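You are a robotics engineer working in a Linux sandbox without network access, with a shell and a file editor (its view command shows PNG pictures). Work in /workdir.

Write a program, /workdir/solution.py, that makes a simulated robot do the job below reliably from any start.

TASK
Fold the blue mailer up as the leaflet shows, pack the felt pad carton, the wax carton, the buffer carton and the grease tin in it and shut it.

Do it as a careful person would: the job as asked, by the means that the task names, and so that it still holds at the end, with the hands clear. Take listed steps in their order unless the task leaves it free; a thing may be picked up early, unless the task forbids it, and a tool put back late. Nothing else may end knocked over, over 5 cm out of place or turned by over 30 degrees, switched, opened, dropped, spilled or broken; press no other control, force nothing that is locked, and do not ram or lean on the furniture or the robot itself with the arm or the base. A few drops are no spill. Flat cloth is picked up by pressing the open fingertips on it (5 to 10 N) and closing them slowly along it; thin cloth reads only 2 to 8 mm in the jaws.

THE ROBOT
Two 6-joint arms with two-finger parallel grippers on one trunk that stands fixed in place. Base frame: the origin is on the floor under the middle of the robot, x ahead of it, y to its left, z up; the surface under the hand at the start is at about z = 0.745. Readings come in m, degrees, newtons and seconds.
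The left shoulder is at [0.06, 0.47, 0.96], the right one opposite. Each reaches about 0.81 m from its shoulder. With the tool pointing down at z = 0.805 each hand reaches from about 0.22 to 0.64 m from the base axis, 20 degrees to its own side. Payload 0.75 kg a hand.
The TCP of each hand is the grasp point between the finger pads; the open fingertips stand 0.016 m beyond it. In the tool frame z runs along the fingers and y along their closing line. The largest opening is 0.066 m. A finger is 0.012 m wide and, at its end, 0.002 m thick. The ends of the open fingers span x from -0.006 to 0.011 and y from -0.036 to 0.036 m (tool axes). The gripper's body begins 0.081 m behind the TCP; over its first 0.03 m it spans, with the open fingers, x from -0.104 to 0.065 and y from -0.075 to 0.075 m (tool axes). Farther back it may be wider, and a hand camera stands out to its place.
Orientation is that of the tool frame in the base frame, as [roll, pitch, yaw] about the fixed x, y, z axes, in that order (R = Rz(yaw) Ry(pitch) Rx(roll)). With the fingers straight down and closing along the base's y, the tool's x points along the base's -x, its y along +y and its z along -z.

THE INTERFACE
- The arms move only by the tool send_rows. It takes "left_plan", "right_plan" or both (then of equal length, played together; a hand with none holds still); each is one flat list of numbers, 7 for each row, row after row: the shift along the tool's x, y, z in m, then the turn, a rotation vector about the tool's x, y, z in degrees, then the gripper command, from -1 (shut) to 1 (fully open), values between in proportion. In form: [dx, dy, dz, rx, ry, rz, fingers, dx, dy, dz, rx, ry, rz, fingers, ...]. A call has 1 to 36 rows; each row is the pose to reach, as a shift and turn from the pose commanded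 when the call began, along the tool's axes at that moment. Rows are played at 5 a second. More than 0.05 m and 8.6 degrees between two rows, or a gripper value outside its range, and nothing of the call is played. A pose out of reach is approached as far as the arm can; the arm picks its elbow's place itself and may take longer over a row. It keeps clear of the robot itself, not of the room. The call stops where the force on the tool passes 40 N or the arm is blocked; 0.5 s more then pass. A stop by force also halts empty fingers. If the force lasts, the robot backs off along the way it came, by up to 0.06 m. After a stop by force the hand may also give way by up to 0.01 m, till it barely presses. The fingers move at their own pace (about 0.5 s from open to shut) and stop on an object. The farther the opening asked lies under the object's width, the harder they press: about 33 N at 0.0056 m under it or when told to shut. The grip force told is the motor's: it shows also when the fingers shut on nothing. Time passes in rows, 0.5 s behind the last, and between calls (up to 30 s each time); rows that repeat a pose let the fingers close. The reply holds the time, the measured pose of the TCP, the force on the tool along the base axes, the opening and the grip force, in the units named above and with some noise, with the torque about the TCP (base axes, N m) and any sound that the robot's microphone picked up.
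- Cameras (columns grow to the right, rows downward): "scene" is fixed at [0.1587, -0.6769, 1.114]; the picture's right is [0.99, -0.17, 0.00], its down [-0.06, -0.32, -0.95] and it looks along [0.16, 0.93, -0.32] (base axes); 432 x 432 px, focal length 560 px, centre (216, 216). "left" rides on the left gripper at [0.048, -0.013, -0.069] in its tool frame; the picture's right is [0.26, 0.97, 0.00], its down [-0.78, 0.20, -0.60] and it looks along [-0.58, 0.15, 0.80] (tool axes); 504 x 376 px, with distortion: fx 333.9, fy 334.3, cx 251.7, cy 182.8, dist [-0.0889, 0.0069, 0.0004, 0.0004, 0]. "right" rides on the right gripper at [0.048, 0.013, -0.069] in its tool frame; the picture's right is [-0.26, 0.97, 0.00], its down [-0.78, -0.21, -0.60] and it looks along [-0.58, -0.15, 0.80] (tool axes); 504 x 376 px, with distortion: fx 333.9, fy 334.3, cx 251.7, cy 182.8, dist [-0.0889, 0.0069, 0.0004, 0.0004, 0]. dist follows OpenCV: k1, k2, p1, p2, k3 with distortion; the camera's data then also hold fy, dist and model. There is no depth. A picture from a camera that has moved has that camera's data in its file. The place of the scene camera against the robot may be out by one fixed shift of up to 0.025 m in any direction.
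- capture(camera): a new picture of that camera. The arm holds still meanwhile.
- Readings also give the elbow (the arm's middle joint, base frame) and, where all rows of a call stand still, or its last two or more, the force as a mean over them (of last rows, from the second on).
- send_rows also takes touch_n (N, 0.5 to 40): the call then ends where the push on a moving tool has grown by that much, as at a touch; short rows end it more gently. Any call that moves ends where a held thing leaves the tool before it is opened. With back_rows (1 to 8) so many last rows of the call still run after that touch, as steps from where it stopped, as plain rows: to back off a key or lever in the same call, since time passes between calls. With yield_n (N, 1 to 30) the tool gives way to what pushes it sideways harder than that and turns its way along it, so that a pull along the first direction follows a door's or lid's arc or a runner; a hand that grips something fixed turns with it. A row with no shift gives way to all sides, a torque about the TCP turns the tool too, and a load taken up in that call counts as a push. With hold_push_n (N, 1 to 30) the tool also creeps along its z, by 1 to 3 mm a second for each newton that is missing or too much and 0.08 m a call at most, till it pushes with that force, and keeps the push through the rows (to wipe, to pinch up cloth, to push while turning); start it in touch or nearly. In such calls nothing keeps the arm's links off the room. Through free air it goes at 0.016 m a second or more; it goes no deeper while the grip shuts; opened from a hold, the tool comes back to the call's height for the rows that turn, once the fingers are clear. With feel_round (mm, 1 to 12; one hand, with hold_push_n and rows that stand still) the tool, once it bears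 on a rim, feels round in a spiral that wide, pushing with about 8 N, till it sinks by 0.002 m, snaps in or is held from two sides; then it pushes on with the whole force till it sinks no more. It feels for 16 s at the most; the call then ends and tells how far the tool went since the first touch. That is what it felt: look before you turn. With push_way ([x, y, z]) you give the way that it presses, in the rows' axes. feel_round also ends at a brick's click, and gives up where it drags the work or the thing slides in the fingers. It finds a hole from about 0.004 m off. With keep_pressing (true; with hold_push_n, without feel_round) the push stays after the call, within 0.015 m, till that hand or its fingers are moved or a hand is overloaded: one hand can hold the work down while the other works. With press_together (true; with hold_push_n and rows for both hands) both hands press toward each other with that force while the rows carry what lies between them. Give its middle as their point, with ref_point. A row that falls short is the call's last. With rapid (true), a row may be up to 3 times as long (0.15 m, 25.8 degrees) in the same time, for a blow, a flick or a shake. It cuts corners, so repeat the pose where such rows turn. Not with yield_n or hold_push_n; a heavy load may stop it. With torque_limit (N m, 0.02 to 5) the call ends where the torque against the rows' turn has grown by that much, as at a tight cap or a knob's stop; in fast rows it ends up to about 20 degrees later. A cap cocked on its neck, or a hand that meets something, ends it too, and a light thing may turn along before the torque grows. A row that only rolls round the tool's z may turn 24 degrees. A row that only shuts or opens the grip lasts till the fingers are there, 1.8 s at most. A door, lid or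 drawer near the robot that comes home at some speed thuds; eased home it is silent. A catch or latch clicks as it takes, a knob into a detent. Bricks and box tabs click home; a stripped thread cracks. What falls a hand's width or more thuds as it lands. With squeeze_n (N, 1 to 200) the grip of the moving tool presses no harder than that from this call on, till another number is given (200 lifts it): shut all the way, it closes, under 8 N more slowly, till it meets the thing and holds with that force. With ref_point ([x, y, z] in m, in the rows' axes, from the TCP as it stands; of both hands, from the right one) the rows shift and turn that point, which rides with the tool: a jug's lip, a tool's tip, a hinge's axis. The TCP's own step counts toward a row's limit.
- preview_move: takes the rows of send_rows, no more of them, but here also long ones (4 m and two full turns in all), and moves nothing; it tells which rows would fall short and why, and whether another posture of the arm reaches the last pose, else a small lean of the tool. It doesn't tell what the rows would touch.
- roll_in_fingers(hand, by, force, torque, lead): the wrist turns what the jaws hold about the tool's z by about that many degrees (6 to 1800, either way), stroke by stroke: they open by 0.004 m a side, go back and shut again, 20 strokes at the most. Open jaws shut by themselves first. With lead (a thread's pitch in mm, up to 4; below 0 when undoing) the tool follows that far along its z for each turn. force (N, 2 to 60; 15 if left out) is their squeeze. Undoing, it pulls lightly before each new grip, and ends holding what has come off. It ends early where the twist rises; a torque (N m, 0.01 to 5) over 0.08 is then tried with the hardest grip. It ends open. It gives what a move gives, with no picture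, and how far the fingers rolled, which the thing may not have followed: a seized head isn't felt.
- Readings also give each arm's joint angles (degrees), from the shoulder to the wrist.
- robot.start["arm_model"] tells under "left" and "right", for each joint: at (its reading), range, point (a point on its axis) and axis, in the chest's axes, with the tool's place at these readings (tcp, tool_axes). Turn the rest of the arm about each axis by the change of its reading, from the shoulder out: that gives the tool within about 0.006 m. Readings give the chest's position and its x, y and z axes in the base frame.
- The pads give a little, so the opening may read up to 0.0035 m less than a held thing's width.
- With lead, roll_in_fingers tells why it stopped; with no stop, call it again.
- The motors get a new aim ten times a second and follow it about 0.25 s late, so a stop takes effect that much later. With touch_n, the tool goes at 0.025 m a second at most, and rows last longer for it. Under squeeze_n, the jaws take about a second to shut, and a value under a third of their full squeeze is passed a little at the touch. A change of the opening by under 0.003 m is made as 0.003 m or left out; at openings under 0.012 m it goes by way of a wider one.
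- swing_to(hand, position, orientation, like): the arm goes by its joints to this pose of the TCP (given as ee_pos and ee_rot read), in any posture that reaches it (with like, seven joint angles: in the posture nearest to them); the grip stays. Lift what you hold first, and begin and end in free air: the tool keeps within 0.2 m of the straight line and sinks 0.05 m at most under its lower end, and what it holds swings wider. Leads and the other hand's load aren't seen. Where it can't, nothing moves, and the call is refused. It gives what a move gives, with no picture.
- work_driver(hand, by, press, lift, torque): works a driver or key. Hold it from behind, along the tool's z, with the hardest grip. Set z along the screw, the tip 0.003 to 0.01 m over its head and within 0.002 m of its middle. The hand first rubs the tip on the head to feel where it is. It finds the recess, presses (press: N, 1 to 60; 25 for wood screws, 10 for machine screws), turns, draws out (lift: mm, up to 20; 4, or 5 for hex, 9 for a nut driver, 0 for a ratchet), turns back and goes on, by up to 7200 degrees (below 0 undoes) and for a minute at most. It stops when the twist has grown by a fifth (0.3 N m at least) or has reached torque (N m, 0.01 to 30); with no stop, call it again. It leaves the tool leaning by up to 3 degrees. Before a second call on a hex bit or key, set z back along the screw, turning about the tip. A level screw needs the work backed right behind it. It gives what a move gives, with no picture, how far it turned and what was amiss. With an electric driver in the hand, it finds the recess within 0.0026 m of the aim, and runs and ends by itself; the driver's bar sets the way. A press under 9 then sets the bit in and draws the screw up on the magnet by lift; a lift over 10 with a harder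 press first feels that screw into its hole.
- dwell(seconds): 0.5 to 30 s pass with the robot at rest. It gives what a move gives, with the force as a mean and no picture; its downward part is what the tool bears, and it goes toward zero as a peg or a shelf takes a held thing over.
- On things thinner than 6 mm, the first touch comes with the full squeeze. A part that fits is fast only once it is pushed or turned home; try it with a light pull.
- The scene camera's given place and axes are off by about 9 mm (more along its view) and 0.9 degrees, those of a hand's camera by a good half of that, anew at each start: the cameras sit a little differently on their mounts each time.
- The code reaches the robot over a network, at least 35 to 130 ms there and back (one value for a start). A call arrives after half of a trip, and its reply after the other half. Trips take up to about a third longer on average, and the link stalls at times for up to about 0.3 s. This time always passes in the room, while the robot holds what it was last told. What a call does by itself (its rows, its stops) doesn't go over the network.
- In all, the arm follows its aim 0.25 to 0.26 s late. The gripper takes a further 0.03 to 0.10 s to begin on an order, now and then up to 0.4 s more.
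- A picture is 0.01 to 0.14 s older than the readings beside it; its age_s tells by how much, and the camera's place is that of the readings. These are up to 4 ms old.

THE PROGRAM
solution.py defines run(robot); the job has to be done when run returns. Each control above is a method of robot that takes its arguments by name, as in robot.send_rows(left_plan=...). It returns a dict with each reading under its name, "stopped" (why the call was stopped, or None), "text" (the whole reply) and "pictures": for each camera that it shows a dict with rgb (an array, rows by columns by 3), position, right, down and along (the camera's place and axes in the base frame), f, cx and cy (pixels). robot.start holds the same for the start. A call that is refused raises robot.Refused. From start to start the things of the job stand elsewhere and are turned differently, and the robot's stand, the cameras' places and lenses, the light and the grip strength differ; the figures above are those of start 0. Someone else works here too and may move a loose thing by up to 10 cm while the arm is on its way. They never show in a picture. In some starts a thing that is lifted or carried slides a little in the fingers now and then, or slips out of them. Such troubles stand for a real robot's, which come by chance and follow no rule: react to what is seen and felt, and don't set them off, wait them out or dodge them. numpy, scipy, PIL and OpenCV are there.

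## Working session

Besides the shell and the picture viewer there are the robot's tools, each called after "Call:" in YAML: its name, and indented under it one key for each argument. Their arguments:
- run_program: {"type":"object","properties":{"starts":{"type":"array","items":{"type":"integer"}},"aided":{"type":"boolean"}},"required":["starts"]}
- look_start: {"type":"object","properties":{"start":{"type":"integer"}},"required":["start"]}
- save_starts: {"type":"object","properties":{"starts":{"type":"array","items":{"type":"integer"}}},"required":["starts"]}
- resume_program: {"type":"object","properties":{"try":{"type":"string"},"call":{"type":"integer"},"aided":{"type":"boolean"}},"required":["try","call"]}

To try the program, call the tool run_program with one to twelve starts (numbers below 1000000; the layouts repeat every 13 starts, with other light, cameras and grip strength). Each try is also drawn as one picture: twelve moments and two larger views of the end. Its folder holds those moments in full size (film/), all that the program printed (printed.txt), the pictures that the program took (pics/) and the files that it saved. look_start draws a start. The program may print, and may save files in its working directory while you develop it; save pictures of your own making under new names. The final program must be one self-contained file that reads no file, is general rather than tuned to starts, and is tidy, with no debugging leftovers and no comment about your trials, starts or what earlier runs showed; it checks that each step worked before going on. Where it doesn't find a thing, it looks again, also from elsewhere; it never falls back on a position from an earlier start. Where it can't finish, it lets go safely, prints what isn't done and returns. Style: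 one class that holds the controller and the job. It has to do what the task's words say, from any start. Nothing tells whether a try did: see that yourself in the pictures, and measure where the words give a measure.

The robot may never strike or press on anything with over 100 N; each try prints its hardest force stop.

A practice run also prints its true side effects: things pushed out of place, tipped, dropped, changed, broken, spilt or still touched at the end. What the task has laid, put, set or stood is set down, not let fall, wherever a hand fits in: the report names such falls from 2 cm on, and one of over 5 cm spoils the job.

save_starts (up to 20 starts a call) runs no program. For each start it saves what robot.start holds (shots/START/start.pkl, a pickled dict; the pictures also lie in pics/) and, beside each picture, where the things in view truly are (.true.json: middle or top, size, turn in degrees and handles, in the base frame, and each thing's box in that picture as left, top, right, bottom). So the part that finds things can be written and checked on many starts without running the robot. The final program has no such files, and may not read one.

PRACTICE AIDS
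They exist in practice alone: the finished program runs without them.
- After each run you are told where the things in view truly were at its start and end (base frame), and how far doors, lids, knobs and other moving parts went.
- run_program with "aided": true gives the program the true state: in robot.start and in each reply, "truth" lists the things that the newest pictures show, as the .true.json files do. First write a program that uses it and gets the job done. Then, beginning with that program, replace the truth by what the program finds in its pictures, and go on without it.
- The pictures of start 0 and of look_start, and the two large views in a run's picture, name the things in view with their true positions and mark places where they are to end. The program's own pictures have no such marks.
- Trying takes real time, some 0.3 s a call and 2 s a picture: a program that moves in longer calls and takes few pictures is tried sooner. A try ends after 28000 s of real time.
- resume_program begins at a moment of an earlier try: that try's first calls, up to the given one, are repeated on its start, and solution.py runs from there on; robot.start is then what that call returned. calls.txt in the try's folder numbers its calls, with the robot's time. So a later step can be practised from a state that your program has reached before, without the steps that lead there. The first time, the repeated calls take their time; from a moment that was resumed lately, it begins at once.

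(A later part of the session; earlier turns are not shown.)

```bash
cd /workdir; awk '/== 7 /{f=1} f' runs/127_start52/trace.txt | cut -c1-170 | head -150
```

```text
== 7 right side creased @715
@724 obs28 0.09 370,81,15 e3,-5,-1 rfe=94(89)
crease_si r q5 41 cost 113 gap 40 33 40 40 9 9 9 9 9 9 -1 9 9 9 9 40 | 60/21/-62 42/14/-43 -73/36/76 -45/14/45 rbe:b[ 45   7 -65] 1 rfe:b[-34  24 -81] 1
@742.8 pinch r 10,-122,62 e 0,1,0 F 8,4,-1 w2.3  M367,85,16 riw=1 fw=90 row=72 rbe=80 rw=1 low=0
@746.8 stamped r 10,-166,6 e 0,3,3 F -9,-10,13 w2.1  M367,85,15 rwt=115 riw=8 row=1 rfe=96 rbe=74
@755 obs29 0.09 371,82,16 e3,-4,-0 bw=60 rfe=94(90) row=24 rwt=60? riw=0?
== 8 right side locked @755
@762 obs30 0.09 377,124,27 e3,-4,-0
push_pane r q5 57 cost 210 gap 18 5 1 3 4 6 7 8 | 79/51/146 79/51/146 79/51/-169 79/51/-169 rwt:f 2 riw:f 2
@778 obs31 0.07 377,126,27 e4,-4,0 row=45 rwt=53? riw=1?
@787 obs32 0.12 377,121,27 e4,-5,0 fw=82?
clamp_ear l q5 32 cost 27 gap 40 23 10 6 | -29/32/-164 -29/32/-164 -22/44/-172 -19/55/-178 lfe:b[ 31 -35 -56] 8 fw:b[ 57 -40 -53] 12
@793 obs33 0.08 376,123,27 e3,-3,0
@795.2 astride l 52,110,58 e 1,-2,1 F -2,5,2 w44.1  M373,126,27 lw=1 bw=61 riw=1 fw=79
@796.8 pinch l 53,109,58 e 2,-3,2 F -2,5,2 w1.9  M376,124,28 lbe=72
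@799.3 upright l 29,110,47 e 0,-1,-0 F 0,6,13 w1.9  M381,125,31 lbe=70 bw=88
@801 obs34 0.09 383,123,30 e2,-2,-1
roll_side r q5 65 cost 47 gap 24 29 32 30 20 12 9 9 9 10 7 | 78/56/97 78/56/97 43/28/133 -11/20/-168 fw:b[ 39 -35 -55] 9 lid:b[-122   10  -85] 11
@806.4 past wing r -12,-140,63 e 0,6,5 F -14,-2,3 w65.7  M381,125,30 rwt=72 row=53 rfe=89 rbe=86
@810.4 stood r -11,-92,56 e 1,-7,3 F -17,-12,5 w65.9  M381,125,31 t1 rwt=84 row=78 riw=4 rbe=89 low=1
@817.6 rolled r -13,-93,13 e -1,-2,-1 F 2,-1,0 w25.0  M381,126,30 t1 row=90 riw=112 rwt=53
@819.6 pinch r -11,-100,10 e 1,-8,-4 F 11,3,0 w8.6  M380,128,31 riw=121 rwt=58
@833 obs35 0.10 377,129,30 e3,-4,-0 rbe=75(90)
clamp l q5 31 cost 8 gap 40 19 19 | -90/20/-0 -90/20/-0 -90/20/-0
@840.9 pinch l -63,39,49 e -0,-1,1 F -2,6,2 w3.2  M377,134,29 t1 riw=119 rwt=61 fw=83 bw=91 rw=5
@851.4 sq22 rock6 r -15,-98,7 e -4,2,-5 F -9,-5,5 w8.4  M373,134,29 riw=112 rwt=68 fw=88
@852.6 sq22 rock4 r -15,-98,7 e -4,2,-6 F -12,-7,7 w8.8  riw=110 rwt=70
@853.8 sq22 rock4 r -15,-98,7 e -4,1,-5 F -12,-8,7 w9.5  M373,134,29 riw=108 rwt=72
@859.9 sq200 rock6 r -16,-98,6 e -5,2,-7 F -11,-6,4 w8.2  M372,133,29 riw=106 rwt=74
@861.1 sq200 rock4 r -16,-98,6 e -5,1,-7 F -12,-7,6 w8.4  M372,133,29
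@862.3 sq200 rock4 r -15,-98,6 e -3,1,-7 F -11,-7,6 w9.0  M372,134,29
@868.5 sq200 rock6 r -16,-98,5 e -5,2,-7 F -12,-6,5 w8.2  M372,133,29 riw=104 rwt=76
@869.7 sq200 rock4 r -16,-98,6 e -4,2,-7 F -11,-7,6 w8.4  M372,133,29
@870.9 sq200 rock4 r -15,-98,6 e -4,1,-7 F -12,-8,6 w9.0  M372,134,29
@877.1 sq200 rock6 r -16,-98,5 e -4,2,-7 F -11,-7,4 w8.2  M372,133,29 riw=102 rwt=78 fw=89
@878.3 sq200 rock4 r -16,-98,6 e -4,2,-7 F -12,-7,7 w8.4 
@879.5 sq200 rock4 r -15,-98,6 e -3,1,-7 F -12,-9,6 w9.0  M372,134,29
@886 obs36 0.08 376,131,30 e4,-5,0 bw=88 row=100? rwt=103(77) riw=56(102)
@898 obs37 0.07 376,130,30 e3,-5,-1 rw=1(6) row=98(90) rwt=104(77) riw=57(102)
@907 obs38 0.08 376,131,30 e3,-4,-1 rwt=104(77)
@909.3 astride l 28,114,45 e -0,-1,-0 F -1,4,3 w44.1  M373,135,31 bw=89 lid=-1
@910.9 pinch l 28,113,45 e 0,-2,-0 F -1,4,3 w1.9  M372,133,30 lbe=67
@912.3 upright l 30,113,47 e -0,-2,0 F 1,0,-0 w1.9  M372,134,30 bw=85
@914 obs39 0.08 376,131,30 e4,-2,-0 riw=57(102)
roll_side r q5 63 cost 53 gap 24 30 33 30 21 15 13 13 7 5 4 | 78/56/97 78/56/97 43/28/133 -11/20/-168 fw:f 5 fw:b[ 30 -35 -53] 11
@919.5 past wing r -13,-140,61 e -1,6,2 F -12,-2,4 w65.9  M372,133,30 rwt=77
@923.7 stood r -20,-71,56 e -7,14,2 F -14,-7,4 w65.9  M339,139,13 t2 lbe=85 bw=86
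@927.1 rolled r 1,-103,23 e 13,-12,9 F -10,-11,7 w27.3  M363,135,25 t5 lbe=74 low=5 rw=89
@928.7 pinch r 4,-99,27 e 15,-8,13 F -3,-6,9 w9.7  M365,130,27 t6 lbe=71 low=6 rw=97
@938 obs40 0.23 364,131,26 e-1,-0,-1 fw=92(84) rbe=76(90) rw=1(101) rwt=60(77) riw=118(103)
@951.7 pinch l -64,39,49 e -1,-1,1 F -3,7,4 w2.3  M364,131,27 t7 fw=86 rw=103
@962.2 sq22 rock6 r 16,-102,18 e -5,1,-11 F -12,-8,1 w9.9  M360,131,26 t3 riw=106 rwt=74 fw=88 rw=90
@963.4 sq22 rock4 r 20,-102,23 e -2,0,-6 F -10,-7,5 w9.7  M363,131,27 t5 rw=98
@964.6 sq22 rock4 r 23,-102,28 e 1,0,-1 F -10,-8,6 w9.9  M364,132,28 t6 rw=108
@971.8 sq200 rock6 r 14,-102,19 e -7,1,-10 F -12,-8,2 w9.5  M359,130,26 t3 fw=89 rw=96
@972.9 sq200 rock4 r 19,-101,23 e -2,1,-6 F -11,-8,4 w9.5  M361,132,28 t5 rwt=75 rw=104
@974.1 sq200 rock4 r 23,-101,28 e 2,2,-1 F -10,-9,7 w9.7  M363,133,29 t6 riw=105 rw=108
@980.3 sq200 rock6 r 16,-101,19 e -5,2,-10 F -13,-8,2 w9.5  M360,132,27 t3 rw=96
@981.5 sq200 rock4 r 19,-101,23 e -2,2,-6 F -12,-8,4 w9.5  M361,132,28 t5 rw=105
@982.7 sq200 rock4 r 23,-100,29 e 2,2,-0 F -11,-9,7 w9.7  M364,133,29 t6 rw=108
@989.0 sq200 rock6 r 14,-101,19 e -7,2,-10 F -13,-8,2 w9.5  M359,131,26 t3 rw=98
@990.2 sq200 rock4 r 19,-100,23 e -2,2,-6 F -12,-8,5 w9.5  M361,133,28 t5 rw=105
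@991.4 sq200 rock4 r 23,-100,28 e 2,2,-1 F -11,-9,7 w9.7  M363,134,29 t6 rw=108
@999 obs41 0.10 362,135,26 e5,-2,0 bw=83 row=91? rwt=108(73) riw=55(106)
@1005 obs42 0.07 380,124,28 e5,-3,1 rwt=108(72) riw=55(107)
@1018 obs43 0.08 381,122,28 e3,-4,-0 rw=1(64) rwt=107(72)
@1028 obs44 0.09 380,123,27 e2,-3,-1 rw=1(64)
@1030.0 astride l 30,112,49 e -1,-2,1 F -2,6,3 w43.9  M378,126,28 low=0 bw=83 riw=107
@1031.6 pinch l 31,110,49 e 0,-3,1 F -1,4,2 w1.9  M382,123,29 lbe=68
@1033.0 upright l 31,111,48 e 1,-3,1 F 3,-4,8 w1.9  M383,123,30 bw=85
@1034 obs45 0.09 385,122,29 e2,-1,-1 riw=55(107)
roll_side r q5 64 cost 64 gap 24 29 31 30 21 15 13 11 6 3 1 | 78/56/97 78/56/97 43/28/133 -11/20/-168 fw:f 3 fw:b[ 28 -35 -52] 12
@1040.2 past wing r -13,-138,62 e -1,8,3 F -10,-1,3 w65.5  M383,124,30 lbe=67 rwt=72 rw=64
@1044.2 stood r -14,-83,55 e -1,2,1 F -14,-10,4 w65.9  M377,124,27 t3 lbe=70 low=3 fw=83
@1047.6 rolled r -1,-103,22 e 11,-12,8 F -12,-11,9 w27.3  M375,127,27 t5 lbe=72 low=5 rw=98 bw=91
@1049.2 pinch r 0,-95,26 e 12,-4,12 F 1,-2,9 w9.5  M376,127,27 t6 low=6 rw=105
@1058 obs46 0.21 382,124,28 e6,-4,1 fw=90(83) bw=84(90) rbe=79(90) rw=1(105) rwt=61(72) riw=119(108)
@1072.0 pinch l -65,38,49 e -2,-2,1 F -2,4,4 w1.9  M375,128,28 t6 riw=108 fw=89
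@1081.9 sq22 rock6 r 0,-95,17 e -5,3,-11 F -11,-6,1 w9.7  M371,129,27 t3 riw=109 rwt=71 rw=91
@1083.1 sq22 rock4 r 3,-95,20 e -2,2,-8 F -10,-7,3 w9.7  M372,130,28 t4 rw=105
@1084.3 sq22 rock4 r 6,-95,25 e 1,2,-2 F -9,-7,5 w9.9  M374,131,29 t6 rw=109
@1091.0 sq200 rock6 r -0,-95,18 e -5,2,-10 F -12,-7,1 w9.7  M371,129,27 t3 riw=107 fw=90 rwt=73 rw=92
@1092.2 sq200 rock4 r 2,-95,20 e -3,2,-7 F -11,-7,3 w9.5  M372,130,28 t4 rw=104
@1093.4 sq200 rock4 r 6,-94,25 e 1,3,-2 F -9,-7,6 w9.7  M374,132,29 t5 rw=109
@1100.0 sq200 rock6 r -1,-95,18 e -6,2,-10 F -10,-6,2 w9.7  M371,130,27 t3 riw=105 rwt=75 rw=91
@1101.2 sq200 rock4 r 2,-94,20 e -3,3,-7 F -11,-7,3 w9.5  M372,130,28 t4 rw=105
@1102.4 sq200 rock4 r 6,-93,26 e 1,3,-2 F -10,-7,5 w9.9  M374,132,29 t6 rw=109
@1109.1 sq200 rock6 r -1,-94,18 e -6,3,-10 F -13,-7,2 w9.7  M371,130,27 t3 rw=91
@1110.3 sq200 rock4 r 2,-94,20 e -3,3,-8 F -11,-7,3 w9.5  M372,131,28 t4 rwt=76 rw=106
@1111.7 sq200 rock4 r 5,-93,26 e 0,3,-2 F -9,-7,5 w9.7  M374,132,29 t6 riw=104 rw=110
@1119 obs47 0.16 378,127,29 e9,-13,1 bw=83 row=99(90) rwt=110(72) riw=61(107)
@1132 obs48 0.08 376,132,28 e3,-5,-1 rw=1(64) rwt=110(72)
@1144 obs49 0.08 376,133,28 e3,-4,-1 rw=1(64)
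@1145.8 astride l 31,111,49 e 0,-2,1 F -2,5,4 w43.9  M373,137,29 low=1 bw=83 riw=107
@1147.4 pinch l 31,110,49 e 1,-3,1 F -2,5,3 w1.9  M373,135,28 lbe=71
@1148.8 upright l 31,110,48 e 2,-3,1 F 1,-0,10 w1.9  M374,135,28 bw=84
@1150 obs50 0.09 377,131,28 e3,-4,-0 riw=61(107)
roll_side r q5 61 cost 63 gap 24 26 29 30 21 15 13 11 6 3 2 | 78/56/97 78/56/97 43/28/133 -11/20/-168 fw:f 3 fw:b[ 28 -35 -52] 12
@1156.4 past wing r -13,-138,61 e -1,8,2 F -11,-2,4 w65.7  rwt=72 rw=64
@1160.4 stood r -14,-80,57 e -2,6,3 F -15,-10,4 w65.9  M367,136,25 t2 lbe=75 low=2
@1163.8 rolled r 1,-102,23 e 12,-11,9 F -10,-11,7 w27.3  M367,139,25 t4 lbe=76 low=4 rw=90
@1165.4 pinch r 2,-94,27 e 13,-4,13 F -5,-6,7 w9.2  M368,137,26 t6 low=6 rw=105
@1175 obs51 0.21 374,133,27 e6,-5,1 fw=90(83) bw=84(91) rbe=78(90) rw=1(105) rwt=61(74) riw=119(106)
@1189.1 pinch l -66,39,49 e -3,-1,1 F -2,4,4 w2.1  M367,137,26 t7 fw=87 rwt=74 bw=91
@1199.0 sq22 rock6 r -1,-95,18 e -6,1,-10 F -12,-7,1 w9.9  M363,137,25 t3 riw=108 fw=89 rwt=72 rw=90
@1200.2 sq22 rock4 r 2,-96,22 e -3,1,-6 F -11,-8,4 w9.9  M365,138,26 t4 rw=102
@1201.4 sq22 rock4 r 7,-95,27 e 1,1,-2 F -9,-8,5 w9.9  M367,139,27 t6 rw=108
@1208.1 sq200 rock6 r -1,-95,18 e -6,1,-10 F -11,-7,2 w9.7  M363,138,26 t3 fw=90 rw=92
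@1209.3 sq200 rock4 r 2,-95,22 e -3,2,-6 F -10,-7,4 w9.5  M364,139,27 t4 riw=107 rwt=73 rw=103
@1210.5 sq200 rock4 r 7,-94,26 e 2,2,-2 F -9,-8,5 w9.7  M367,140,28 t6 rw=109
@1217.2 sq200 rock6 r 0,-94,19 e -5,3,-10 F -10,-6,2 w9.7  M363,139,26 t3 rw=91
@1218.4 sq200 rock4 r 2,-93,21 e -3,3,-7 F -10,-7,4 w9.5  M364,140,27 t4 riw=106 rwt=75 rw=105
@1219.5 sq200 rock4 r 6,-93,26 e 1,3,-2 F -9,-8,5 w9.7  M366,141,28 t6 rw=109
@1225.8 sq200 rock6 r -0,-94,19 e -6,2,-10 F -11,-7,2 w9.7  M363,138,26 t3 rw=92
@1227.0 sq200 rock4 r 2,-94,21 e -3,2,-7 F -10,-7,5 w9.5  M364,139,27 t4 riw=104 rwt=76 rw=105
@1228.2 sq200 rock4 r 6,-93,26 e 1,3,-2 F -10,-7,6 w9.7  M366,141,28 t6 rw=109
@1235 obs52 0.15 371,135,28 e10,-13,1 bw=83 lbe=71(75) row=100(90) rwt=86(74) riw=69(105)
@1249 obs53 0.08 368,141,27 e3,-4,-1 lbe=75 rw=1(64) rwt=87(74)
@1260 obs54 0.07 370,143,27 e5,-2,-1 rw=1(64)
@1262.1 astride l 31,110,50 e 1,-2,2 F -2,4,4 w43.9  M365,145,28 low=1 bw=83
@1263.7 pinch l 31,109,49 e 1,-2,2 F -2,5,3 w1.9  M365,144,27 lbe=73
@1265.0 upright l 30,109,48 e 1,-3,1 F 0,1,12 w1.9  bw=85
@1266 obs55 0.07 368,140,27 e3,-4,-0 riw=71(105)
@1272 obs56 0.10 366,131,21 e3,-0,-1 lbe=72(80) rw=1(64)
roll_side r q5 51 cost 87 gap 24 16 17 28 21 14 12 10 6 3 1 | 78/56/97 78/56/97 43/28/133 -11/20/-168 fw:f 3 fw:b[ 27 -35 -52] 12
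@1279.3 past wing r -15,-140,60 e -3,6,2 F -10,-3,3 w65.7  M363,131,22 lbe=80 rwt=74 rw=64
@1283.3 stood r -14,-85,54 e -2,0,0 F -12,-13,5 w65.9  M357,133,19 t1 lbe=84 rw=61
@1286.7 rolled r 7,-107,23 e 19,-16,9 F -8,-13,8 w26.9  M360,135,20 t4 riw=106 low=4 rw=93
@1288.3 pinch r 8,-100,28 e 20,-10,13 F -4,-10,9 w9.5  M361,132,20 t5 low=6 rw=106
@1298 obs57 0.18 354,134,23 e5,-4,1 fw=89(83) rbe=79(90) rw=1(106) rwt=61(75) riw=119(105)
@1312.8 pinch l -64,38,49 e -1,-2,1 F -2,4,4 w2.1  M349,138,22 t6 fw=88 bw=91 lbe=76
@1322.8 sq22 rock6 r 4,-96,18 e -5,2,-10 F -11,-9,2 w9.7  M345,139,21 t3 rw=93
@1324.0 sq22 rock4 r 8,-96,22 e -1,1,-6 F -9,-9,4 w10.1  M347,140,22 t4 fw=89 rw=96
@1325.2 sq22 rock4 r 12,-95,26 e 3,2,-1 F -7,-9,6 w10.3  M349,141,24 t5 rw=102
@1331.9 sq200 rock6 r 3,-96,19 e -5,2,-9 F -11,-9,3 w9.5  M345,139,21 t3 fw=90 rw=93
@1333.1 sq200 rock4 r 7,-95,22 e -2,2,-5 F -9,-9,4 w9.9  M347,140,22 t4 rw=96
@1334.3 sq200 rock4 r 11,-95,27 e 2,2,-1 F -6,-8,6 w10.1  M349,141,24 t5 rw=101
@1340.9 sq200 rock6 r 3,-95,19 e -6,2,-9 F -10,-9,3 w9.5  M345,139,21 t3 rw=93
@1342.1 sq200 rock4 r 6,-95,21 e -2,3,-7 F -8,-7,4 w9.9  M346,141,22 t3 rw=96
@1343.3 sq200 rock4 r 11,-94,27 e 2,3,-1 F -8,-9,6 w10.1  M349,142,24 t5 rw=99
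@1350.1 sq200 rock6 r 3,-95,19 e -5,3,-9 F -11,-9,3 w9.5  M346,140,22 t3 rw=93
@1351.3 sq200 rock4 r 6,-94,21 e -2,3,-6 F -9,-8,4 w9.9  M347,141,23 t4 rw=96
@1352.5 sq200 rock4 r 10,-93,26 e 2,4,-1 F -6,-7,6 w10.3  M348,143,24 t5 rw=99
@1360 obs58 0.11 350,144,23 e6,-3,0 bw=84 row=93(90) rwt=92(74) riw=63(105)
ERR no success in 5 tries
 M344,147,23 t1 low=1 bw=83 riw=105
```

```bash
cd /workdir && for r in 127_start64 127_start65 127_start77; do echo "## $r"; awk '/== 7 /{f=1} f' runs/$r/trace.txt | grep -v -E "^(clamp|push_|roll_|crease)" | cut -c1-150; done
```

```text
## 127_start64
== 7 right side creased @738
@747 obs30 0.07 371,80,16 e2,-4,-0
@764.2 pinch r -1,-123,61 e -1,-0,-1 F 2,-2,3 w2.3  M369,84,16 row=72 fw=88 rfe=88 rbe=79 low=0 rw=1
@768.2 stamped r -1,-169,11 e -1,1,7 F -12,-13,19 w3.7  M368,83,16 rwt=94 riw=27 row=5 rfe=98 rbe=76 bw=60
@776 obs31 0.07 371,81,16 e2,-3,-1 bw=59 row=25 rwt=63? riw=-2?
== 8 right side locked @776
@783 obs32 0.08 377,125,26 e3,-4,-1 rwt=64(52) riw=-2(10)
@800 obs33 0.08 376,128,27 e2,-3,-1 row=44 rwt=62? riw=-5(10)
@809 obs34 0.10 378,126,27 e3,-5,-1 fw=79? rwt=61(47) riw=-5(10)
@817 obs35 0.10 378,127,27 e3,-4,-1 rwt=61(47) riw=-5(10)
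@818.9 astride l 52,111,57 e 1,-0,1 F -3,5,4 w43.9  M375,131,28 lw=1 lid=-1 riw=10 fw=78
@820.6 pinch l 53,110,58 e 1,-1,1 F -2,4,3 w1.8  M375,131,28 lbe=72
@823.2 upright l 32,112,49 e 2,0,2 F -0,8,15 w1.8  M378,133,29 lfe=85 bw=85
@825 obs36 0.09 382,131,29 e4,-2,-0 lfe=80(85) row=40? riw=-5(10)
@830.0 past wing r -14,-139,61 e -2,7,2 F -10,-2,3 w66.0  rwt=65 riw=11 row=54 rfe=87 rbe=84
@833.9 stood r -16,-87,56 e -4,-2,2 F -15,-13,6 w66.0  M378,133,29 rwt=60 row=90 rfe=96 rbe=90 lfe=86
@848.1 rolled r -9,-93,18 e 3,-1,4 F 2,-1,6 w26.2  M378,134,29 riw=102 row=89 rfe=89 rwt=62 lfe=88
@849.9 pinch r -9,-100,15 e 3,-8,1 F -2,-4,8 w8.5  row=90 riw=116 rwt=63
@861 obs37 0.09 380,134,29 e3,-3,-0 fw=78(83) bw=90 rbe=78(90)
@870.1 pinch l -64,40,48 e -1,-0,0 F -3,6,3 w2.5  M378,139,28 fw=85 lfe=83 rw=-2 bw=91
@879.9 sq22 rock6 r -9,-100,14 e -1,-0,-1 F -7,-6,6 w8.5  M378,138,28 riw=107 rwt=73 fw=88
@881.0 sq22 rock4 r -9,-100,14 e -1,-0,-1 F -7,-6,8 w8.7  M378,138,28 riw=103 rwt=77
@882.2 sq22 rock4 r -9,-101,13 e -0,-1,-2 F -10,-8,8 w9.4  riw=100 rwt=80 heard: click, click
@890 obs38 0.09 383,138,28 e4,-2,-1 bw=90 row=90? rwt=81 riw=99
DONE @890
## 127_start65
== 7 right side creased @808
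@818 obs30 0.10 368,79,15 e4,-4,0 lfe=79(83) rfe=92(87)
@837.2 pinch r 9,-121,61 e -1,2,-0 F -0,-1,-1 w2.1  M364,83,15 riw=1 fw=89 row=73 rfe=88 rbe=80 rw=1 low=1
@841.3 stamped r 9,-168,7 e -1,1,4 F -13,-12,12 w3.9  M364,83,15 rwt=94 riw=30 row=2 rfe=95 rbe=74
@850 obs31 0.08 369,80,16 e4,-4,-0 bw=60 lfe=79(83) row=23 rwt=65? riw=-1?
== 8 right side locked @850
@857 obs32 0.09 376,127,27 e4,-3,-0 riw=-1(10)
@874 obs33 0.08 375,128,27 e4,-3,0 lfe=78(83) row=43 rwt=64? riw=-2(10)
@884 obs34 0.10 379,127,28 e5,-4,-0 fw=82? lfe=78(83) rwt=63(47) riw=-2(10)
@891 obs35 0.09 379,128,28 e5,-3,-0 lfe=76(83) rwt=63(47) riw=-2(10)
@893.2 astride l 51,110,57 e -0,-1,0 F -2,4,3 w43.9  M374,131,28 lw=1 riw=10 fw=79
@895.0 pinch l 52,110,57 e 1,-1,1 F -2,3,2 w1.8  M375,130,28 lbe=73
@897.8 upright l 30,110,47 e 1,-1,0 F 1,-0,13 w1.8  M380,131,30 lbe=72 bw=85
@899 obs36 0.07 384,128,30 e4,-3,-0 lfe=77(83) riw=-2(10)
@905.2 past wing r -12,-141,66 e 0,5,7 F -10,-1,4 w65.8  rwt=63 riw=12 row=51 rfe=86 rbe=83
@909.3 stood r -9,-92,60 e 3,-7,7 F -16,-12,5 w66.0  M381,132,31 t1 rwt=71 riw=15 row=77 rbe=89
@916.5 rolled r -8,-92,20 e 3,-1,6 F -1,-3,6 w25.5  M381,134,31 riw=108 row=89 rfe=89 rwt=55
@918.4 pinch r -8,-99,20 e 4,-7,6 F -10,-8,6 w8.6  M381,135,31 riw=120 rwt=59
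@932 obs37 0.06 382,137,30 e5,-4,-1 bw=91 rbe=74(90) rw=0(7)
@941.4 pinch l -65,40,48 e -2,-0,-0 F -3,6,2 w3.1  M380,142,30 riw=119 rwt=61 fw=83 rw=7 bw=90
@952.9 sq22 rock6 r -14,-100,18 e -2,-0,-1 F -13,-8,6 w8.6  M379,141,29 riw=111 rwt=69 fw=87
@954.1 sq22 rock4 r -14,-101,18 e -2,-1,-1 F -12,-8,7 w8.8  riw=107 rwt=73
@955.6 sq22 rock4 r -13,-101,18 e -2,-1,-2 F -13,-9,8 w9.6  M379,141,30 riw=103 rwt=77
@961.9 sq200 rock6 r -14,-101,16 e -3,-1,-3 F -13,-8,5 w8.3  M379,140,29 riw=100 rwt=81 bw=89 heard: click, click
@970 obs38 0.07 384,138,29 e5,-3,-1 bw=89 lfe=77(83) row=90 rwt=81 riw=99
DONE @970
## 127_start77
== 7 right side creased @704
@714 obs29 0.10 370,80,15 e3,-4,-1
@733.2 pinch r 10,-121,64 e -0,2,2 F 1,0,-1 w2.2  M367,84,16 t1 rwt=-1 riw=1 fw=89 row=73 rbe=80 rfe=88 rw=1 low=1
@737.3 stamped r 10,-166,14 e -0,3,11 F -14,-12,15 w1.9  M367,84,16 rwt=111 riw=5 row=8
@746 obs30 0.09 369,81,16 e2,-4,-0 bw=61 row=30 rwt=60? riw=-0?
== 8 right side locked @746
@753 obs31 0.08 378,124,27 e4,-4,-0
@770 obs32 0.09 377,127,28 e3,-4,-0 row=45 rwt=53? riw=-0
@780 obs33 0.10 379,127,28 e3,-4,-0 fw=81?
@794 obs34 0.09 379,127,28 e3,-4,-0
@796.0 astride l 51,111,56 e 1,2,-1 F 0,-0,4 w44.0  M376,131,28 lw=1 bw=61 riw=0 fw=79 rwt=51 rfe=87
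@797.6 pinch l 50,110,55 e 0,1,-2 F -0,1,4 w1.9  M376,131,29 lbe=75
@800.2 upright l 30,111,46 e 1,1,-1 F 1,0,11 w1.9  M378,132,30 bw=85
@802 obs35 0.11 382,129,30 e4,-3,-0
@807.6 past wing r -10,-141,68 e 2,5,9 F -11,-1,4 w65.9  rwt=67 row=53 rbe=84
@811.6 stood r -14,-80,63 e -2,5,9 F -14,-9,4 w65.9  M365,134,24 t1 lbe=81 riw=3 row=85 rbe=89 rfe=88 rw=-3
@815.1 rolled r 11,-94,48 e 22,-4,34 F -5,-7,12 w28.1  M379,135,30 t4 riw=106 row=89 rwt=55 lbe=76 low=4
@816.9 pinch r 13,-95,49 e 24,-4,35 F -1,-4,12 w9.2  M380,135,31 t5 riw=121 row=90 rwt=58 rfe=90
@823 obs36 0.26 382,130,29 e2,-5,-2 bw=87(91) lid=-0(5) rbe=80(90) rw=0(-5)
@839.9 pinch l -67,39,47 e -4,-1,-1 F -4,7,4 w3.0  M379,136,31 t5 riw=120 rwt=60 fw=83 rw=-5 bw=91 lid=5
@850.5 sq22 rock6 r 6,-96,42 e -5,-1,-7 F -13,-8,0 w9.6  M377,136,29 t2 riw=114 rwt=66 fw=89 rw=-1 low=2 lid=1
@851.7 sq22 rock4 r 9,-96,47 e -2,-1,-3 F -10,-7,2 w10.0  M379,137,30 t4 low=4
@853.0 sq22 rock4 r 13,-95,52 e 2,0,2 F -8,-7,3 w10.0  M380,138,31 t5 low=5
@859.8 sq200 rock6 r 5,-96,42 e -6,-0,-8 F -12,-7,0 w9.2  M377,137,28 t2 riw=110 rwt=71 fw=90 low=2
@861.1 sq200 rock4 r 9,-94,46 e -2,1,-3 F -10,-7,2 w9.6  M378,139,30 t3 rw=0 low=3
@862.3 sq200 rock4 r 13,-93,53 e 2,2,3 F -9,-7,4 w10.0  M380,140,31 t5 low=4
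@868.7 sq200 rock6 r 5,-95,43 e -6,1,-6 F -12,-8,1 w9.2  M377,138,29 t2 riw=106 rwt=74 low=1
@870.0 sq200 rock4 r 8,-94,47 e -3,1,-3 F -11,-7,2 w9.6  M378,139,30 t3 low=2
@871.2 sq200 rock4 r 13,-92,53 e 2,3,3 F -9,-7,4 w10.0  M380,141,31 t5 low=4
@877.8 sq200 rock6 r 5,-94,43 e -6,1,-6 F -12,-7,1 w9.6  M377,139,29 t2 riw=102 rwt=78 low=1
@879.0 sq200 rock4 r 9,-93,47 e -2,2,-3 F -11,-8,3 w9.6  M378,140,30 t3 low=2
@880.3 sq200 rock4 r 12,-92,53 e 1,3,3 F -9,-7,5 w10.0  M380,141,31 t5 low=4
@888 obs37 0.12 380,137,30 e5,-6,-0 bw=79(84) row=95? rwt=48(78) riw=57(101)
@900 obs38 0.09 380,137,30 e3,-4,-0 bw=84 rwt=48(78)
@911 obs39 0.08 381,138,30 e4,-3,-0
@913.8 astride l 30,111,47 e 0,-0,-0 F -2,4,4 w43.7  M377,141,30 low=0 bw=84 fw=91
@915.5 pinch l 31,111,47 e 1,-1,-1 F -1,5,4 w1.9  lbe=74
@917.0 upright l 31,109,46 e 2,-2,-1 F 1,0,8 w1.9  M377,140,30
@918 obs40 0.08 381,137,29 e4,-3,-1 rwt=48(78) riw=57(101)
@924.5 past wing r -11,-139,68 e 1,6,9 F -12,-1,3 w65.9  bw=85
@928.6 stood r -18,-71,64 e -6,14,10 F -13,-7,3 w65.9  M346,146,14 t2 lbe=90 riw=101 low=2 bw=91
@932.0 rolled r -0,-105,25 e 11,-14,11 F -8,-10,6 w27.4  M376,143,29 t5 riw=99 lbe=76 rwt=82 low=5 rw=92 fw=88 heard: click, click
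@933.6 pinch r 0,-97,30 e 12,-6,16 F -7,-7,6 w9.2  M376,142,29 t7 low=7 rw=105
@946 obs41 0.19 374,135,27 e-1,-8,-3 bw=93(91) low=0(6) rw=0(106) rwt=60(82) riw=118(99)
@956.9 pinch l -61,40,47 e 2,-0,-1 F -1,5,2 w2.2  M374,143,30 t7 rw=106
@967.5 sq22 rock6 r 3,-96,22 e -7,-0,-8 F -13,-8,-0 w9.6  M371,142,28 t4 fw=89 rw=94 low=4 lid=-0
@976 obs42 0.18 369,148,28 e4,-0,1 fw=87(91) bw=87(90) row=90 rwt=81 riw=99
DONE @976
```

```bash
cd /workdir && head -12 runs/122_start51/trace.txt | cut -c1-200; echo; head -8 runs/123_start51/trace.txt | cut -c1-200; echo; awk '/== 0 /{f=1} /== 7 /{f=0} f' runs/127_start52/trace.txt | cut -c1-170
```

```text
 M383,133,32 riw=104 rwt=10 lbe=68 row=91 rfe=110 lfe=83 rbe=129 lw=1 rw=-3


@810.7 rolled r -0,-82,57 e 0,0,0 F -19,-12,26 w43.8 
@810.7 rolled l 26,112,42 e 0,0,0 F -1,5,19 w2.2 
@816.6 pinch r -0,-85,57 e 0,-3,-0 F -18,-11,28 w39.0  riw=114 rwt=3 rfe=104
@817.3 pinch r 0,-86,57 e 0,-3,-0 F -18,-11,29 w38.1  M383,133,33 riw=115
@818.1 pinch r 1,-86,57 e 1,-4,-0 F -18,-11,29 w36.8  rwt=2 riw=116 rfe=103



 M382,131,32 riw=68 lbe=67 rfe=86 rwt=35 row=51 rw=-1

@817.0 pinch r 0,-85,57 e 1,-3,-0 F -18,-11,27 w38.4  M383,133,32 riw=115 rwt=3 lbe=68 row=91 rfe=104 lfe=83 lw=1 rw=-4
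@838 obs0 0.09 383,125,31 e2,-5,0 bw=73 row=50 rwt=95(36) riw=1(66)
== 8 right side locked @838
clamp l q5 30 cost 15 gap 40 27 32 | -90/20/0 -90/20/0 -90/20/0
@841 obs1 0.07 384,126,31 e3,-4,0 lfe=79(83)
@845.3 pinch l -62,38,50 e 1,-2,2 F -1,6,2 w2.6  M382,130,31 fw=88 bw=72 rfe=87 riw=66
@848 obs2 0.07 386,126,31 e4,-4,-0 riw=1(66)
@861 obs3 0.11 386,124,31 e3,-4,-0 fw=80 riw=1(66)

== 0 back wall up @297
pin_base r q5 28 cost 15 gap 21 17 17 8 | 56/36/64 56/36/64 56/36/64 56/36/64 lid:b[-33 -84 -80] 9 rw:b[ -54  -83 -131] 21
@318 obs4 0.08 321,166,2 e4,-4,-1
@321.3 pinned r -14,-9,4 e -2,-4,-1 F -4,-7,21 w0.0  M317,170,3
@323 obs5 0.09 321,166,2 e4,-4,-1
@339.7 floor 1.2 l 90,124,6 e 0,0,1 F -4,9,-1 w65.9  M317,169,3
@341.3 pried l 92,112,40 e 2,-1,2 F -3,8,-2 w65.9  lbe=37
@346 obs6 0.08 321,166,2 e4,-3,-1 bw=-0 lbe=13 rbe=-0
fold_wall l q5 -57 cost 94 gap 40 32 32 22 16 28 23 22 22 17 11 8 14 16 22 15 8 16 16 32 40 | -90/50/-90 -86/60/-137 -83/50/105 -86/70/-178 lw:b[-59  -3 -52] 29 lbe:b[ 22
@367.9 pinch l 112,105,7 e 1,2,2 F -6,2,4 w1.9  lbe=50
@373.7 at 100 l 53,108,50 e -0,3,0 F 4,2,16 w1.9  lbe=1 bw=100
@383.6 at end l 23,107,31 e 5,3,7 F 2,4,26 w3.6  M315,170,2 lbe=-31 bw=148
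@399 obs7 0.11 318,166,1 e4,-4,-0 bw=75 lbe=2 rbe=-0(-10)
== 1 front wall up @399
slide l q5 35 cost 12 gap 27 20 20 40 40 40 40 40 | -45/10/180 -45/10/180 -45/10/180 -45/10/180
@417 obs8 0.13 443,134,2 e3,-4,-0 bw=67? rbe=-0(-10)
@429.2 floor 3.8 r 73,-212,4 e 1,0,3 F -10,-12,8 w0.0  M440,138,2 rbe=-10 bw=68
@441 obs9 0.11 417,154,-18 e3,-4,-0 rbe=-0(-10)
pin_base r q5 39 cost 24 gap 33 18 14 8 | 90/30/45 90/30/45 90/30/45 90/30/45 rfe:b[ -4  81 -71] 10 fw:f 13
@448 obs10 0.10 418,154,-18 e4,-4,-0 rbe=-0(-10)
@451.1 pinned r -0,-59,4 e -0,-3,-1 F -0,-2,19 w0.0  M414,158,-18
@453 obs11 0.10 418,154,-18 e4,-4,-0 rbe=-0(-10)
@464.3 floor 2.2 l -88,124,8 e 2,1,1 F -1,8,-3 w65.9  lfe=2
@465.9 pried l -89,104,42 e 1,-8,3 F -2,2,-3 w65.9  M413,158,-18 lfe=49
@470 obs12 0.08 417,153,-18 e4,-5,0 fw=1 lfe=20? rfe=7(0) rbe=-0(-10)
fold_wall l q5 -67 cost 119 gap 39 31 31 23 17 28 23 21 14 14 15 17 15 16 11 15 15 15 15 31 40 | -91/50/91 -94/60/137 -97/50/-105 -94/70/178
@492.5 pinch l -111,103,7 e -0,0,1 F 2,-0,-1 w1.9  M413,158,-17 lfe=51 fw=1
@498.4 at 100 l -50,106,50 e 2,1,0 F -11,-0,19 w2.1  M413,157,-17 lfe=1 fw=102
@506.7 at end l -13,106,30 e 4,1,6 F -12,1,28 w2.5  M422,155,-17 lfe=-34 lbe=2 fw=149
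@520 obs13 0.11 429,154,-13 e4,-4,-0 fw=78? lfe=2 rfe=-11 rbe=-0(-10)
== 2 left front ear in @520
@524 obs14 0.10 429,153,-13 e4,-5,-0 rbe=-0(-10)
@527.9 pinch r -64,-24,47 e -0,1,-1 F -4,-11,3 w2.3  M423,158,-13 fw=90 rfe=-10 bw=65 lfe=2
@532 obs15 0.08 427,154,-13 e4,-4,-0 rbe=-0(-10)
@538 obs16 0.10 413,168,-1 e4,-4,-1 fw=88 rbe=-0(-10)
push_pane l q5 102 cost 21 gap 20 23 29 25 29 | -112/54/142 -112/54/142 -135/57/150 -143/50/158
@558 obs17 0.12 412,167,-0 e3,-5,-0 bw=74 rbe=-0(-10)
fold_ear l q5 55 cost 10 gap 31 15 30 31 31 29 28 33 32 27 16 13 11 | -68/54/-142 -68/54/-142 -79/51/-161 -101/51/-169
@584 obs18 0.08 413,167,-0 e4,-5,-0 fw=88 lfe=87(84) rbe=-0(-10)
== 3 left back ear in @584
fold_ear l q5 90 cost 17 gap 23 18 22 21 23 22 19 20 19 19 19 16 12 | -112/54/-143 -112/54/-113 -99/61/-96 -81/61/-84
@606 obs19 0.08 412,167,-0 e3,-4,-0 bw=62 lbe=76 rbe=-0(-9)
== 4 right front ear in @606
@615 obs20 0.11 412,169,-0 e4,-4,-0 fw=79? rbe=-0(-9)
@622 obs21 0.10 412,169,-0 e4,-4,-0 rbe=-0(-9)
@626.4 pinch l -60,25,49 e 3,0,1 F -2,0,2 w2.3  M409,173,0 lfe=84 lbe=76 bw=61
@629 obs22 0.09 412,169,-0 e3,-4,-0 rbe=-0(-8)
push_pane r q5 55 cost 87 gap 19 32 29 28 27 | 90/60/-30 90/60/-30 101/51/-11 112/54/-22
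@640 obs23 0.13 414,169,-1 e5,-4,-1 bw=77
fold_ear r q5 30 cost 16 gap 31 19 34 32 29 28 29 26 18 18 16 16 13 | 45/28/120 45/28/120 90/30/30 104/41/1
@664 obs24 0.08 413,169,-1 e4,-4,-1 fw=91 rfe=90
== 5 right back ear in @664
fold_ear r q5 59 cost 46 gap 23 6 25 25 22 25 20 19 19 19 18 16 11 | 101/51/169 101/51/139 90/60/105 81/61/84 rbe:f 8 rw:b[-88 -14 -75] 21
@688 obs25 0.09 413,169,-1 e4,-4,-1 bw=60 rbe=77
== 6 right side raised @688
@694 obs26 0.08 407,186,10 e4,-3,-0
@702.3 raised l -62,26,64 e 1,-0,1 F 5,-4,-4 w2.3  M404,188,11 t6 fw=85 low=4 rfe=90 bw=60
@703.9 under r -27,-195,39 e 3,1,2 F -5,-4,1 w65.9  row=2 rbe=75
@715 obs27 0.08 408,184,11 e3,-4,-0 bw=59 row=36 rwt=1? riw=1?
```

```bash
cd /workdir && cat s/20_geometry.py | sed -n 1,171p
```

```text
    # ---- geometry ----

    @staticmethod
    def about(axis, angle):
        """Rotation matrices about the x, y or z axis (0, 1, 2)."""
        angle = np.radians(angle)
        i, j = (axis + 1) % 3, (axis + 2) % 3
        turn = np.zeros(np.shape(angle) + (3, 3))
        turn[..., axis, axis] = 1
        turn[..., i, i] = turn[..., j, j] = np.cos(angle)
        turn[..., j, i], turn[..., i, j] = np.sin(angle), -np.sin(angle)
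        return turn

    def lean(self, toward, tilt, roll):
        """A tool whose fingers lean from straight down toward a heading; at roll 0 its camera leads."""
        return self.about(2, toward) @ self.about(1, -np.asarray(tilt)) @ self.about(2, roll) * [1, -1, -1]

    def links(self, hand, joints):
        """The TCP, the tool's axes, and the origin and frame of each joint."""
        q = np.moveaxis(joints, -1, 0)
        sign = -SIDE[hand]
        frames = [self.about(2, sign * q[0])]
        for axis, angle in ((1, q[1]), (1, q[2] - 90), (0, sign * q[3]), (1, q[4]), (0, sign * q[5])):
            frames.append(frames[-1] @ self.about(axis, angle))
        elbow = SHOULDER[hand] + frames[1] @ [59.55, 0, 300]
        wrist = elbow + frames[2] @ [300, 0, 0]
        origins = [SHOULDER[hand], SHOULDER[hand], elbow, wrist, wrist, wrist]
        return wrist + frames[5] @ [200, 0, 0], frames[5] @ self.about(1, 90), origins, frames

    def stance(self, hand):
        """The turn and shift by which an arm as a whole stands off its nominal place."""
        turn = self.about(0, self.stand[hand][3]) @ self.about(1, self.stand[hand][4])
        return turn, SHOULDER[hand] - turn @ SHOULDER[hand] + self.stand[hand][:3]

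    def pose_of(self, hand, joints):
        """Where the tool truly is when the joints read so."""
        turn, shift = self.stance(hand)
        position, axes = self.links(hand, joints + self.offset[hand])[:2]
        return position @ turn.T + shift, turn @ axes

    def joints_for(self, hand, position, axes, near):
        """The joint readings at which the tool truly has this pose."""
        turn, shift = self.stance(hand)
        return self.solve(hand, (position - shift) @ turn, turn.T @ axes, near) - self.offset[hand]

    def solve(self, hand, position, axes, near):
        """The joint angles for a tool pose; NaN where it is out of reach.

        Of the wrist's two postures, that nearer to the joints given is taken; with near = 1 or -1, that bent so.
        """
        wrist = position - 200 * axes[..., 2] - SHOULDER[hand]
        x, y, z = np.moveaxis(wrist, -1, 0)
        span, upper = np.linalg.norm(wrist, axis=-1), np.hypot(59.55, 300)
        span = np.where(span < upper + 299, span, np.nan)
        waist, rise = np.degrees(np.arctan2(y, x)), np.degrees(np.arctan2(z, np.hypot(x, y)))
        lift = np.degrees(np.arccos(np.clip((upper ** 2 + span ** 2 - 300 ** 2) / (2 * upper * span), -1, 1)))
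        drop = np.degrees(np.arccos(np.clip((300 ** 2 + span ** 2 - upper ** 2) / (600 * span), -1, 1)))
        shoulder = np.degrees(np.arctan2(300, 59.55)) - rise - lift
        rest = self.about(1, rise - drop) @ self.about(2, -waist) @ axes @ self.about(1, -90)
        forearm, pitch, roll = np.degrees([np.arctan2(rest[..., 1, 0], -rest[..., 2, 0]),
                                           np.arccos(np.clip(rest[..., 0, 0], -1, 1)),
                                           np.arctan2(rest[..., 0, 1], rest[..., 0, 2])])
        sign = -SIDE[hand]
        down, up = (np.stack([sign * waist, shoulder, drop - rise - shoulder + 90, sign * a, b, sign * c], -1)
                    for a, b, c in ((forearm, pitch, roll), (forearm % 360 - 180, -pitch, roll % 360 - 180)))
        if np.ndim(near) == 0:
            return down if near > 0 else up
        return np.where((np.abs(down - near).sum(-1) < np.abs(up - near).sum(-1))[..., None], down, up)

    def to_base(self, points, place=None):
        """Points of the mailer's frame in the robot's base frame."""
        x, y, heading = self.place if place is None else place
        return np.asarray(points, float) @ self.about(2, heading).T + [x, y, TABLE]

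    def to_mailer(self, points):
        return (np.asarray(points, float) - [*self.place[:2], TABLE]) @ self.about(2, self.place[2])

    def fold(self, angles):
        """For each panel, the turn and shift that take it from the flat blank to its folded place."""
        frames = {"base": (np.eye(3), np.zeros(3))}
        for name, (parent, hinge, (du, dv), _) in list(PANELS.items())[1:]:
            own = self.about(0, dv * angles[name]) if dv else self.about(1, -du * angles[name])
            hinge = np.array([*hinge, CARD / 2])
            turn, shift = frames[parent]
            frames[name] = (turn @ own, turn @ (hinge - own @ hinge) + shift)
        return frames

    def underside(self, name, u, v, angles):
        """The folded place of a point on a panel's underside, and the way in which a push there folds it."""
        turn, shift = self.fold({**self.angles, **angles})[name]
        return turn @ [u, v, 0] + shift, turn[:, 2]

    @staticmethod
    def fill(outline):
        """Points along a panel's outline and over its middle plane."""
        outline = np.array(outline, "f")
        (u0, v0), (u1, v1) = outline.min(0), outline.max(0)
        points = [(u, v) for u in np.arange(u0 + 6, u1, 12) for v in np.arange(v0 + 6, v1, 12)
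                  if cv2.pointPolygonTest(outline, (float(u), float(v)), False) > 0]
        for a, b in zip(outline, np.roll(outline, 1, 0)):
            points += list(np.linspace(a, b, int(np.linalg.norm(a - b) / 6) + 1, endpoint=False))
        return np.c_[points, np.full(len(points), CARD / 2)]

    @staticmethod
    def hand_distance(x, y, z, opening):
        """How far points of the tool frame lie from the fingers and from the rest of the gripper."""
        back = 16 - z
        taper = np.clip(back, 0, 60)
        across = np.abs(y) - np.float32(opening / 2)
        fingers = np.maximum(np.maximum(-back, back - 97), np.maximum(
            0.93 * (np.abs(x - 2) - 6 - 0.367 * taper),
            np.maximum(0.91 * (across - 2 - 0.45 * taper), 0.1 * taper - across)))
        body = np.inf
        for low, high in HAND_BOXES:
            (cx, cy, cz), (hx, hy, hz) = (low + high) / 2, (high - low) / 2
            body = np.minimum(body, np.maximum(np.maximum(np.abs(x - cx) - hx, np.abs(y - cy) - hy),
                                               np.abs(z - cz) - hz))
        return fingers, body

    def hand_surface(self):
        """Points on the gripper's body, and on one finger of the shut gripper, in the tool frame."""
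        body = np.vstack([np.stack(np.meshgrid(*[np.linspace(a, b, int((b - a) / 22) + 2) for a, b in box.T]),
                                   -1).reshape(-1, 3) for box in HAND_BOXES])
        finger = [(2 + x * (6 + 0.367 * min(back, 60)), y * (2 + 0.45 * min(back, 60)), 16 - back)
                  for back in range(0, 97, 12) for x in (-1, 0, 1) for y in (0, 1)]
        return body, np.array(finger)

    def hand_cloud(self, hand, joints, opening):
        """Points, in the base frame, on a hand and its forearm."""
        position, axes = self.pose_of(hand, joints)
        body, finger = self.hand_points
        finger = finger + [0, opening / 2, 0]
        elbow, wrist = self.links(hand, joints)[2][2:4]
        forearm = np.linspace(elbow, wrist, 8)[:, None] + 30 * np.vstack([np.eye(3), -np.eye(3)])
        return np.vstack([np.vstack([body * [1, SIDE[hand], 1], finger, finger * [1, -1, 1]]) @ axes.T + position, *forearm])

    def surroundings(self, hand, angles=None, touch=()):
        """Points, in the base frame, on all that a hand has to keep clear of, and on what it may touch."""
        other = HANDS[hand == "left"]
        clouds = {**self.obstacles, other: self.hand_cloud(other, self.read_joints(other), self.opening[other])}
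        for name, (turn, shift) in self.fold({**self.angles, **(angles or {})}).items():
            points = self.panel_points[name] @ turn.T + shift
            clouds[name] = self.to_base(points[points[:, 2] > 2 * CARD])
        return (np.vstack([points for name, points in clouds.items() if name not in touch]),
                np.vstack([np.zeros((0, 3))] + [clouds[name] for name in touch if name in clouds]))

    def room(self, hand, joints, opening, clouds, press=0.0):
        """For arm postures: the gap round the fingers, round the rest, and from fingers to what they may touch.

        A hand that is to press down is aimed lower than it gets, and that aim has to clear the robot's platform too.
        """
        (position, axes), origins = self.pose_of(hand, joints), self.links(hand, joints)[2]
        axes = axes * [1, SIDE[hand], 1]
        corners = axes @ self.hand_points[0].T + position[:, :, None]
        body = np.minimum(corners[:, 2] - TABLE - CARD,
                          np.maximum(corners[:, 0] - PLATFORM[0], corners[:, 2] - 2.5 * press - PLATFORM[1])).min(1)
        body = np.minimum(body, np.maximum(position[:, 0] - PLATFORM[0], position[:, 2] - PLATFORM[1]) - 25)
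        body = np.minimum(body, np.linalg.norm((position - SHOULDER[hand])[:, :2], axis=1) - 170)
        body = np.minimum(body, np.linalg.norm(corners[:, :2] - SHOULDER[hand][:2, None], axis=1).min(1) - SHOULDER_RADIUS)
        forearm = origins[3] + np.array([0, 0.2, 0.4, 0.6])[:, None, None] * (origins[2] - origins[3])
        body = np.minimum(body, cKDTree(np.vstack(clouds)).query(forearm)[0].min(0) - 45)
        gaps = []
        for points in clouds:
            points = points[cKDTree(position - 100 * axes[..., 2]).query(points, distance_upper_bound=170)[0] < 170]
            local = [points.astype("f") @ axes[..., k].T.astype("f") - (position * axes[..., k]).sum(1).astype("f")
                     for k in range(3)]
            near, rest = (gap.min(0, initial=99) - CARD / 2 for gap in self.hand_distance(*local, opening))
            gaps.append(near)
            body = np.minimum(body, rest)
        return gaps[0], body, gaps[1]
```

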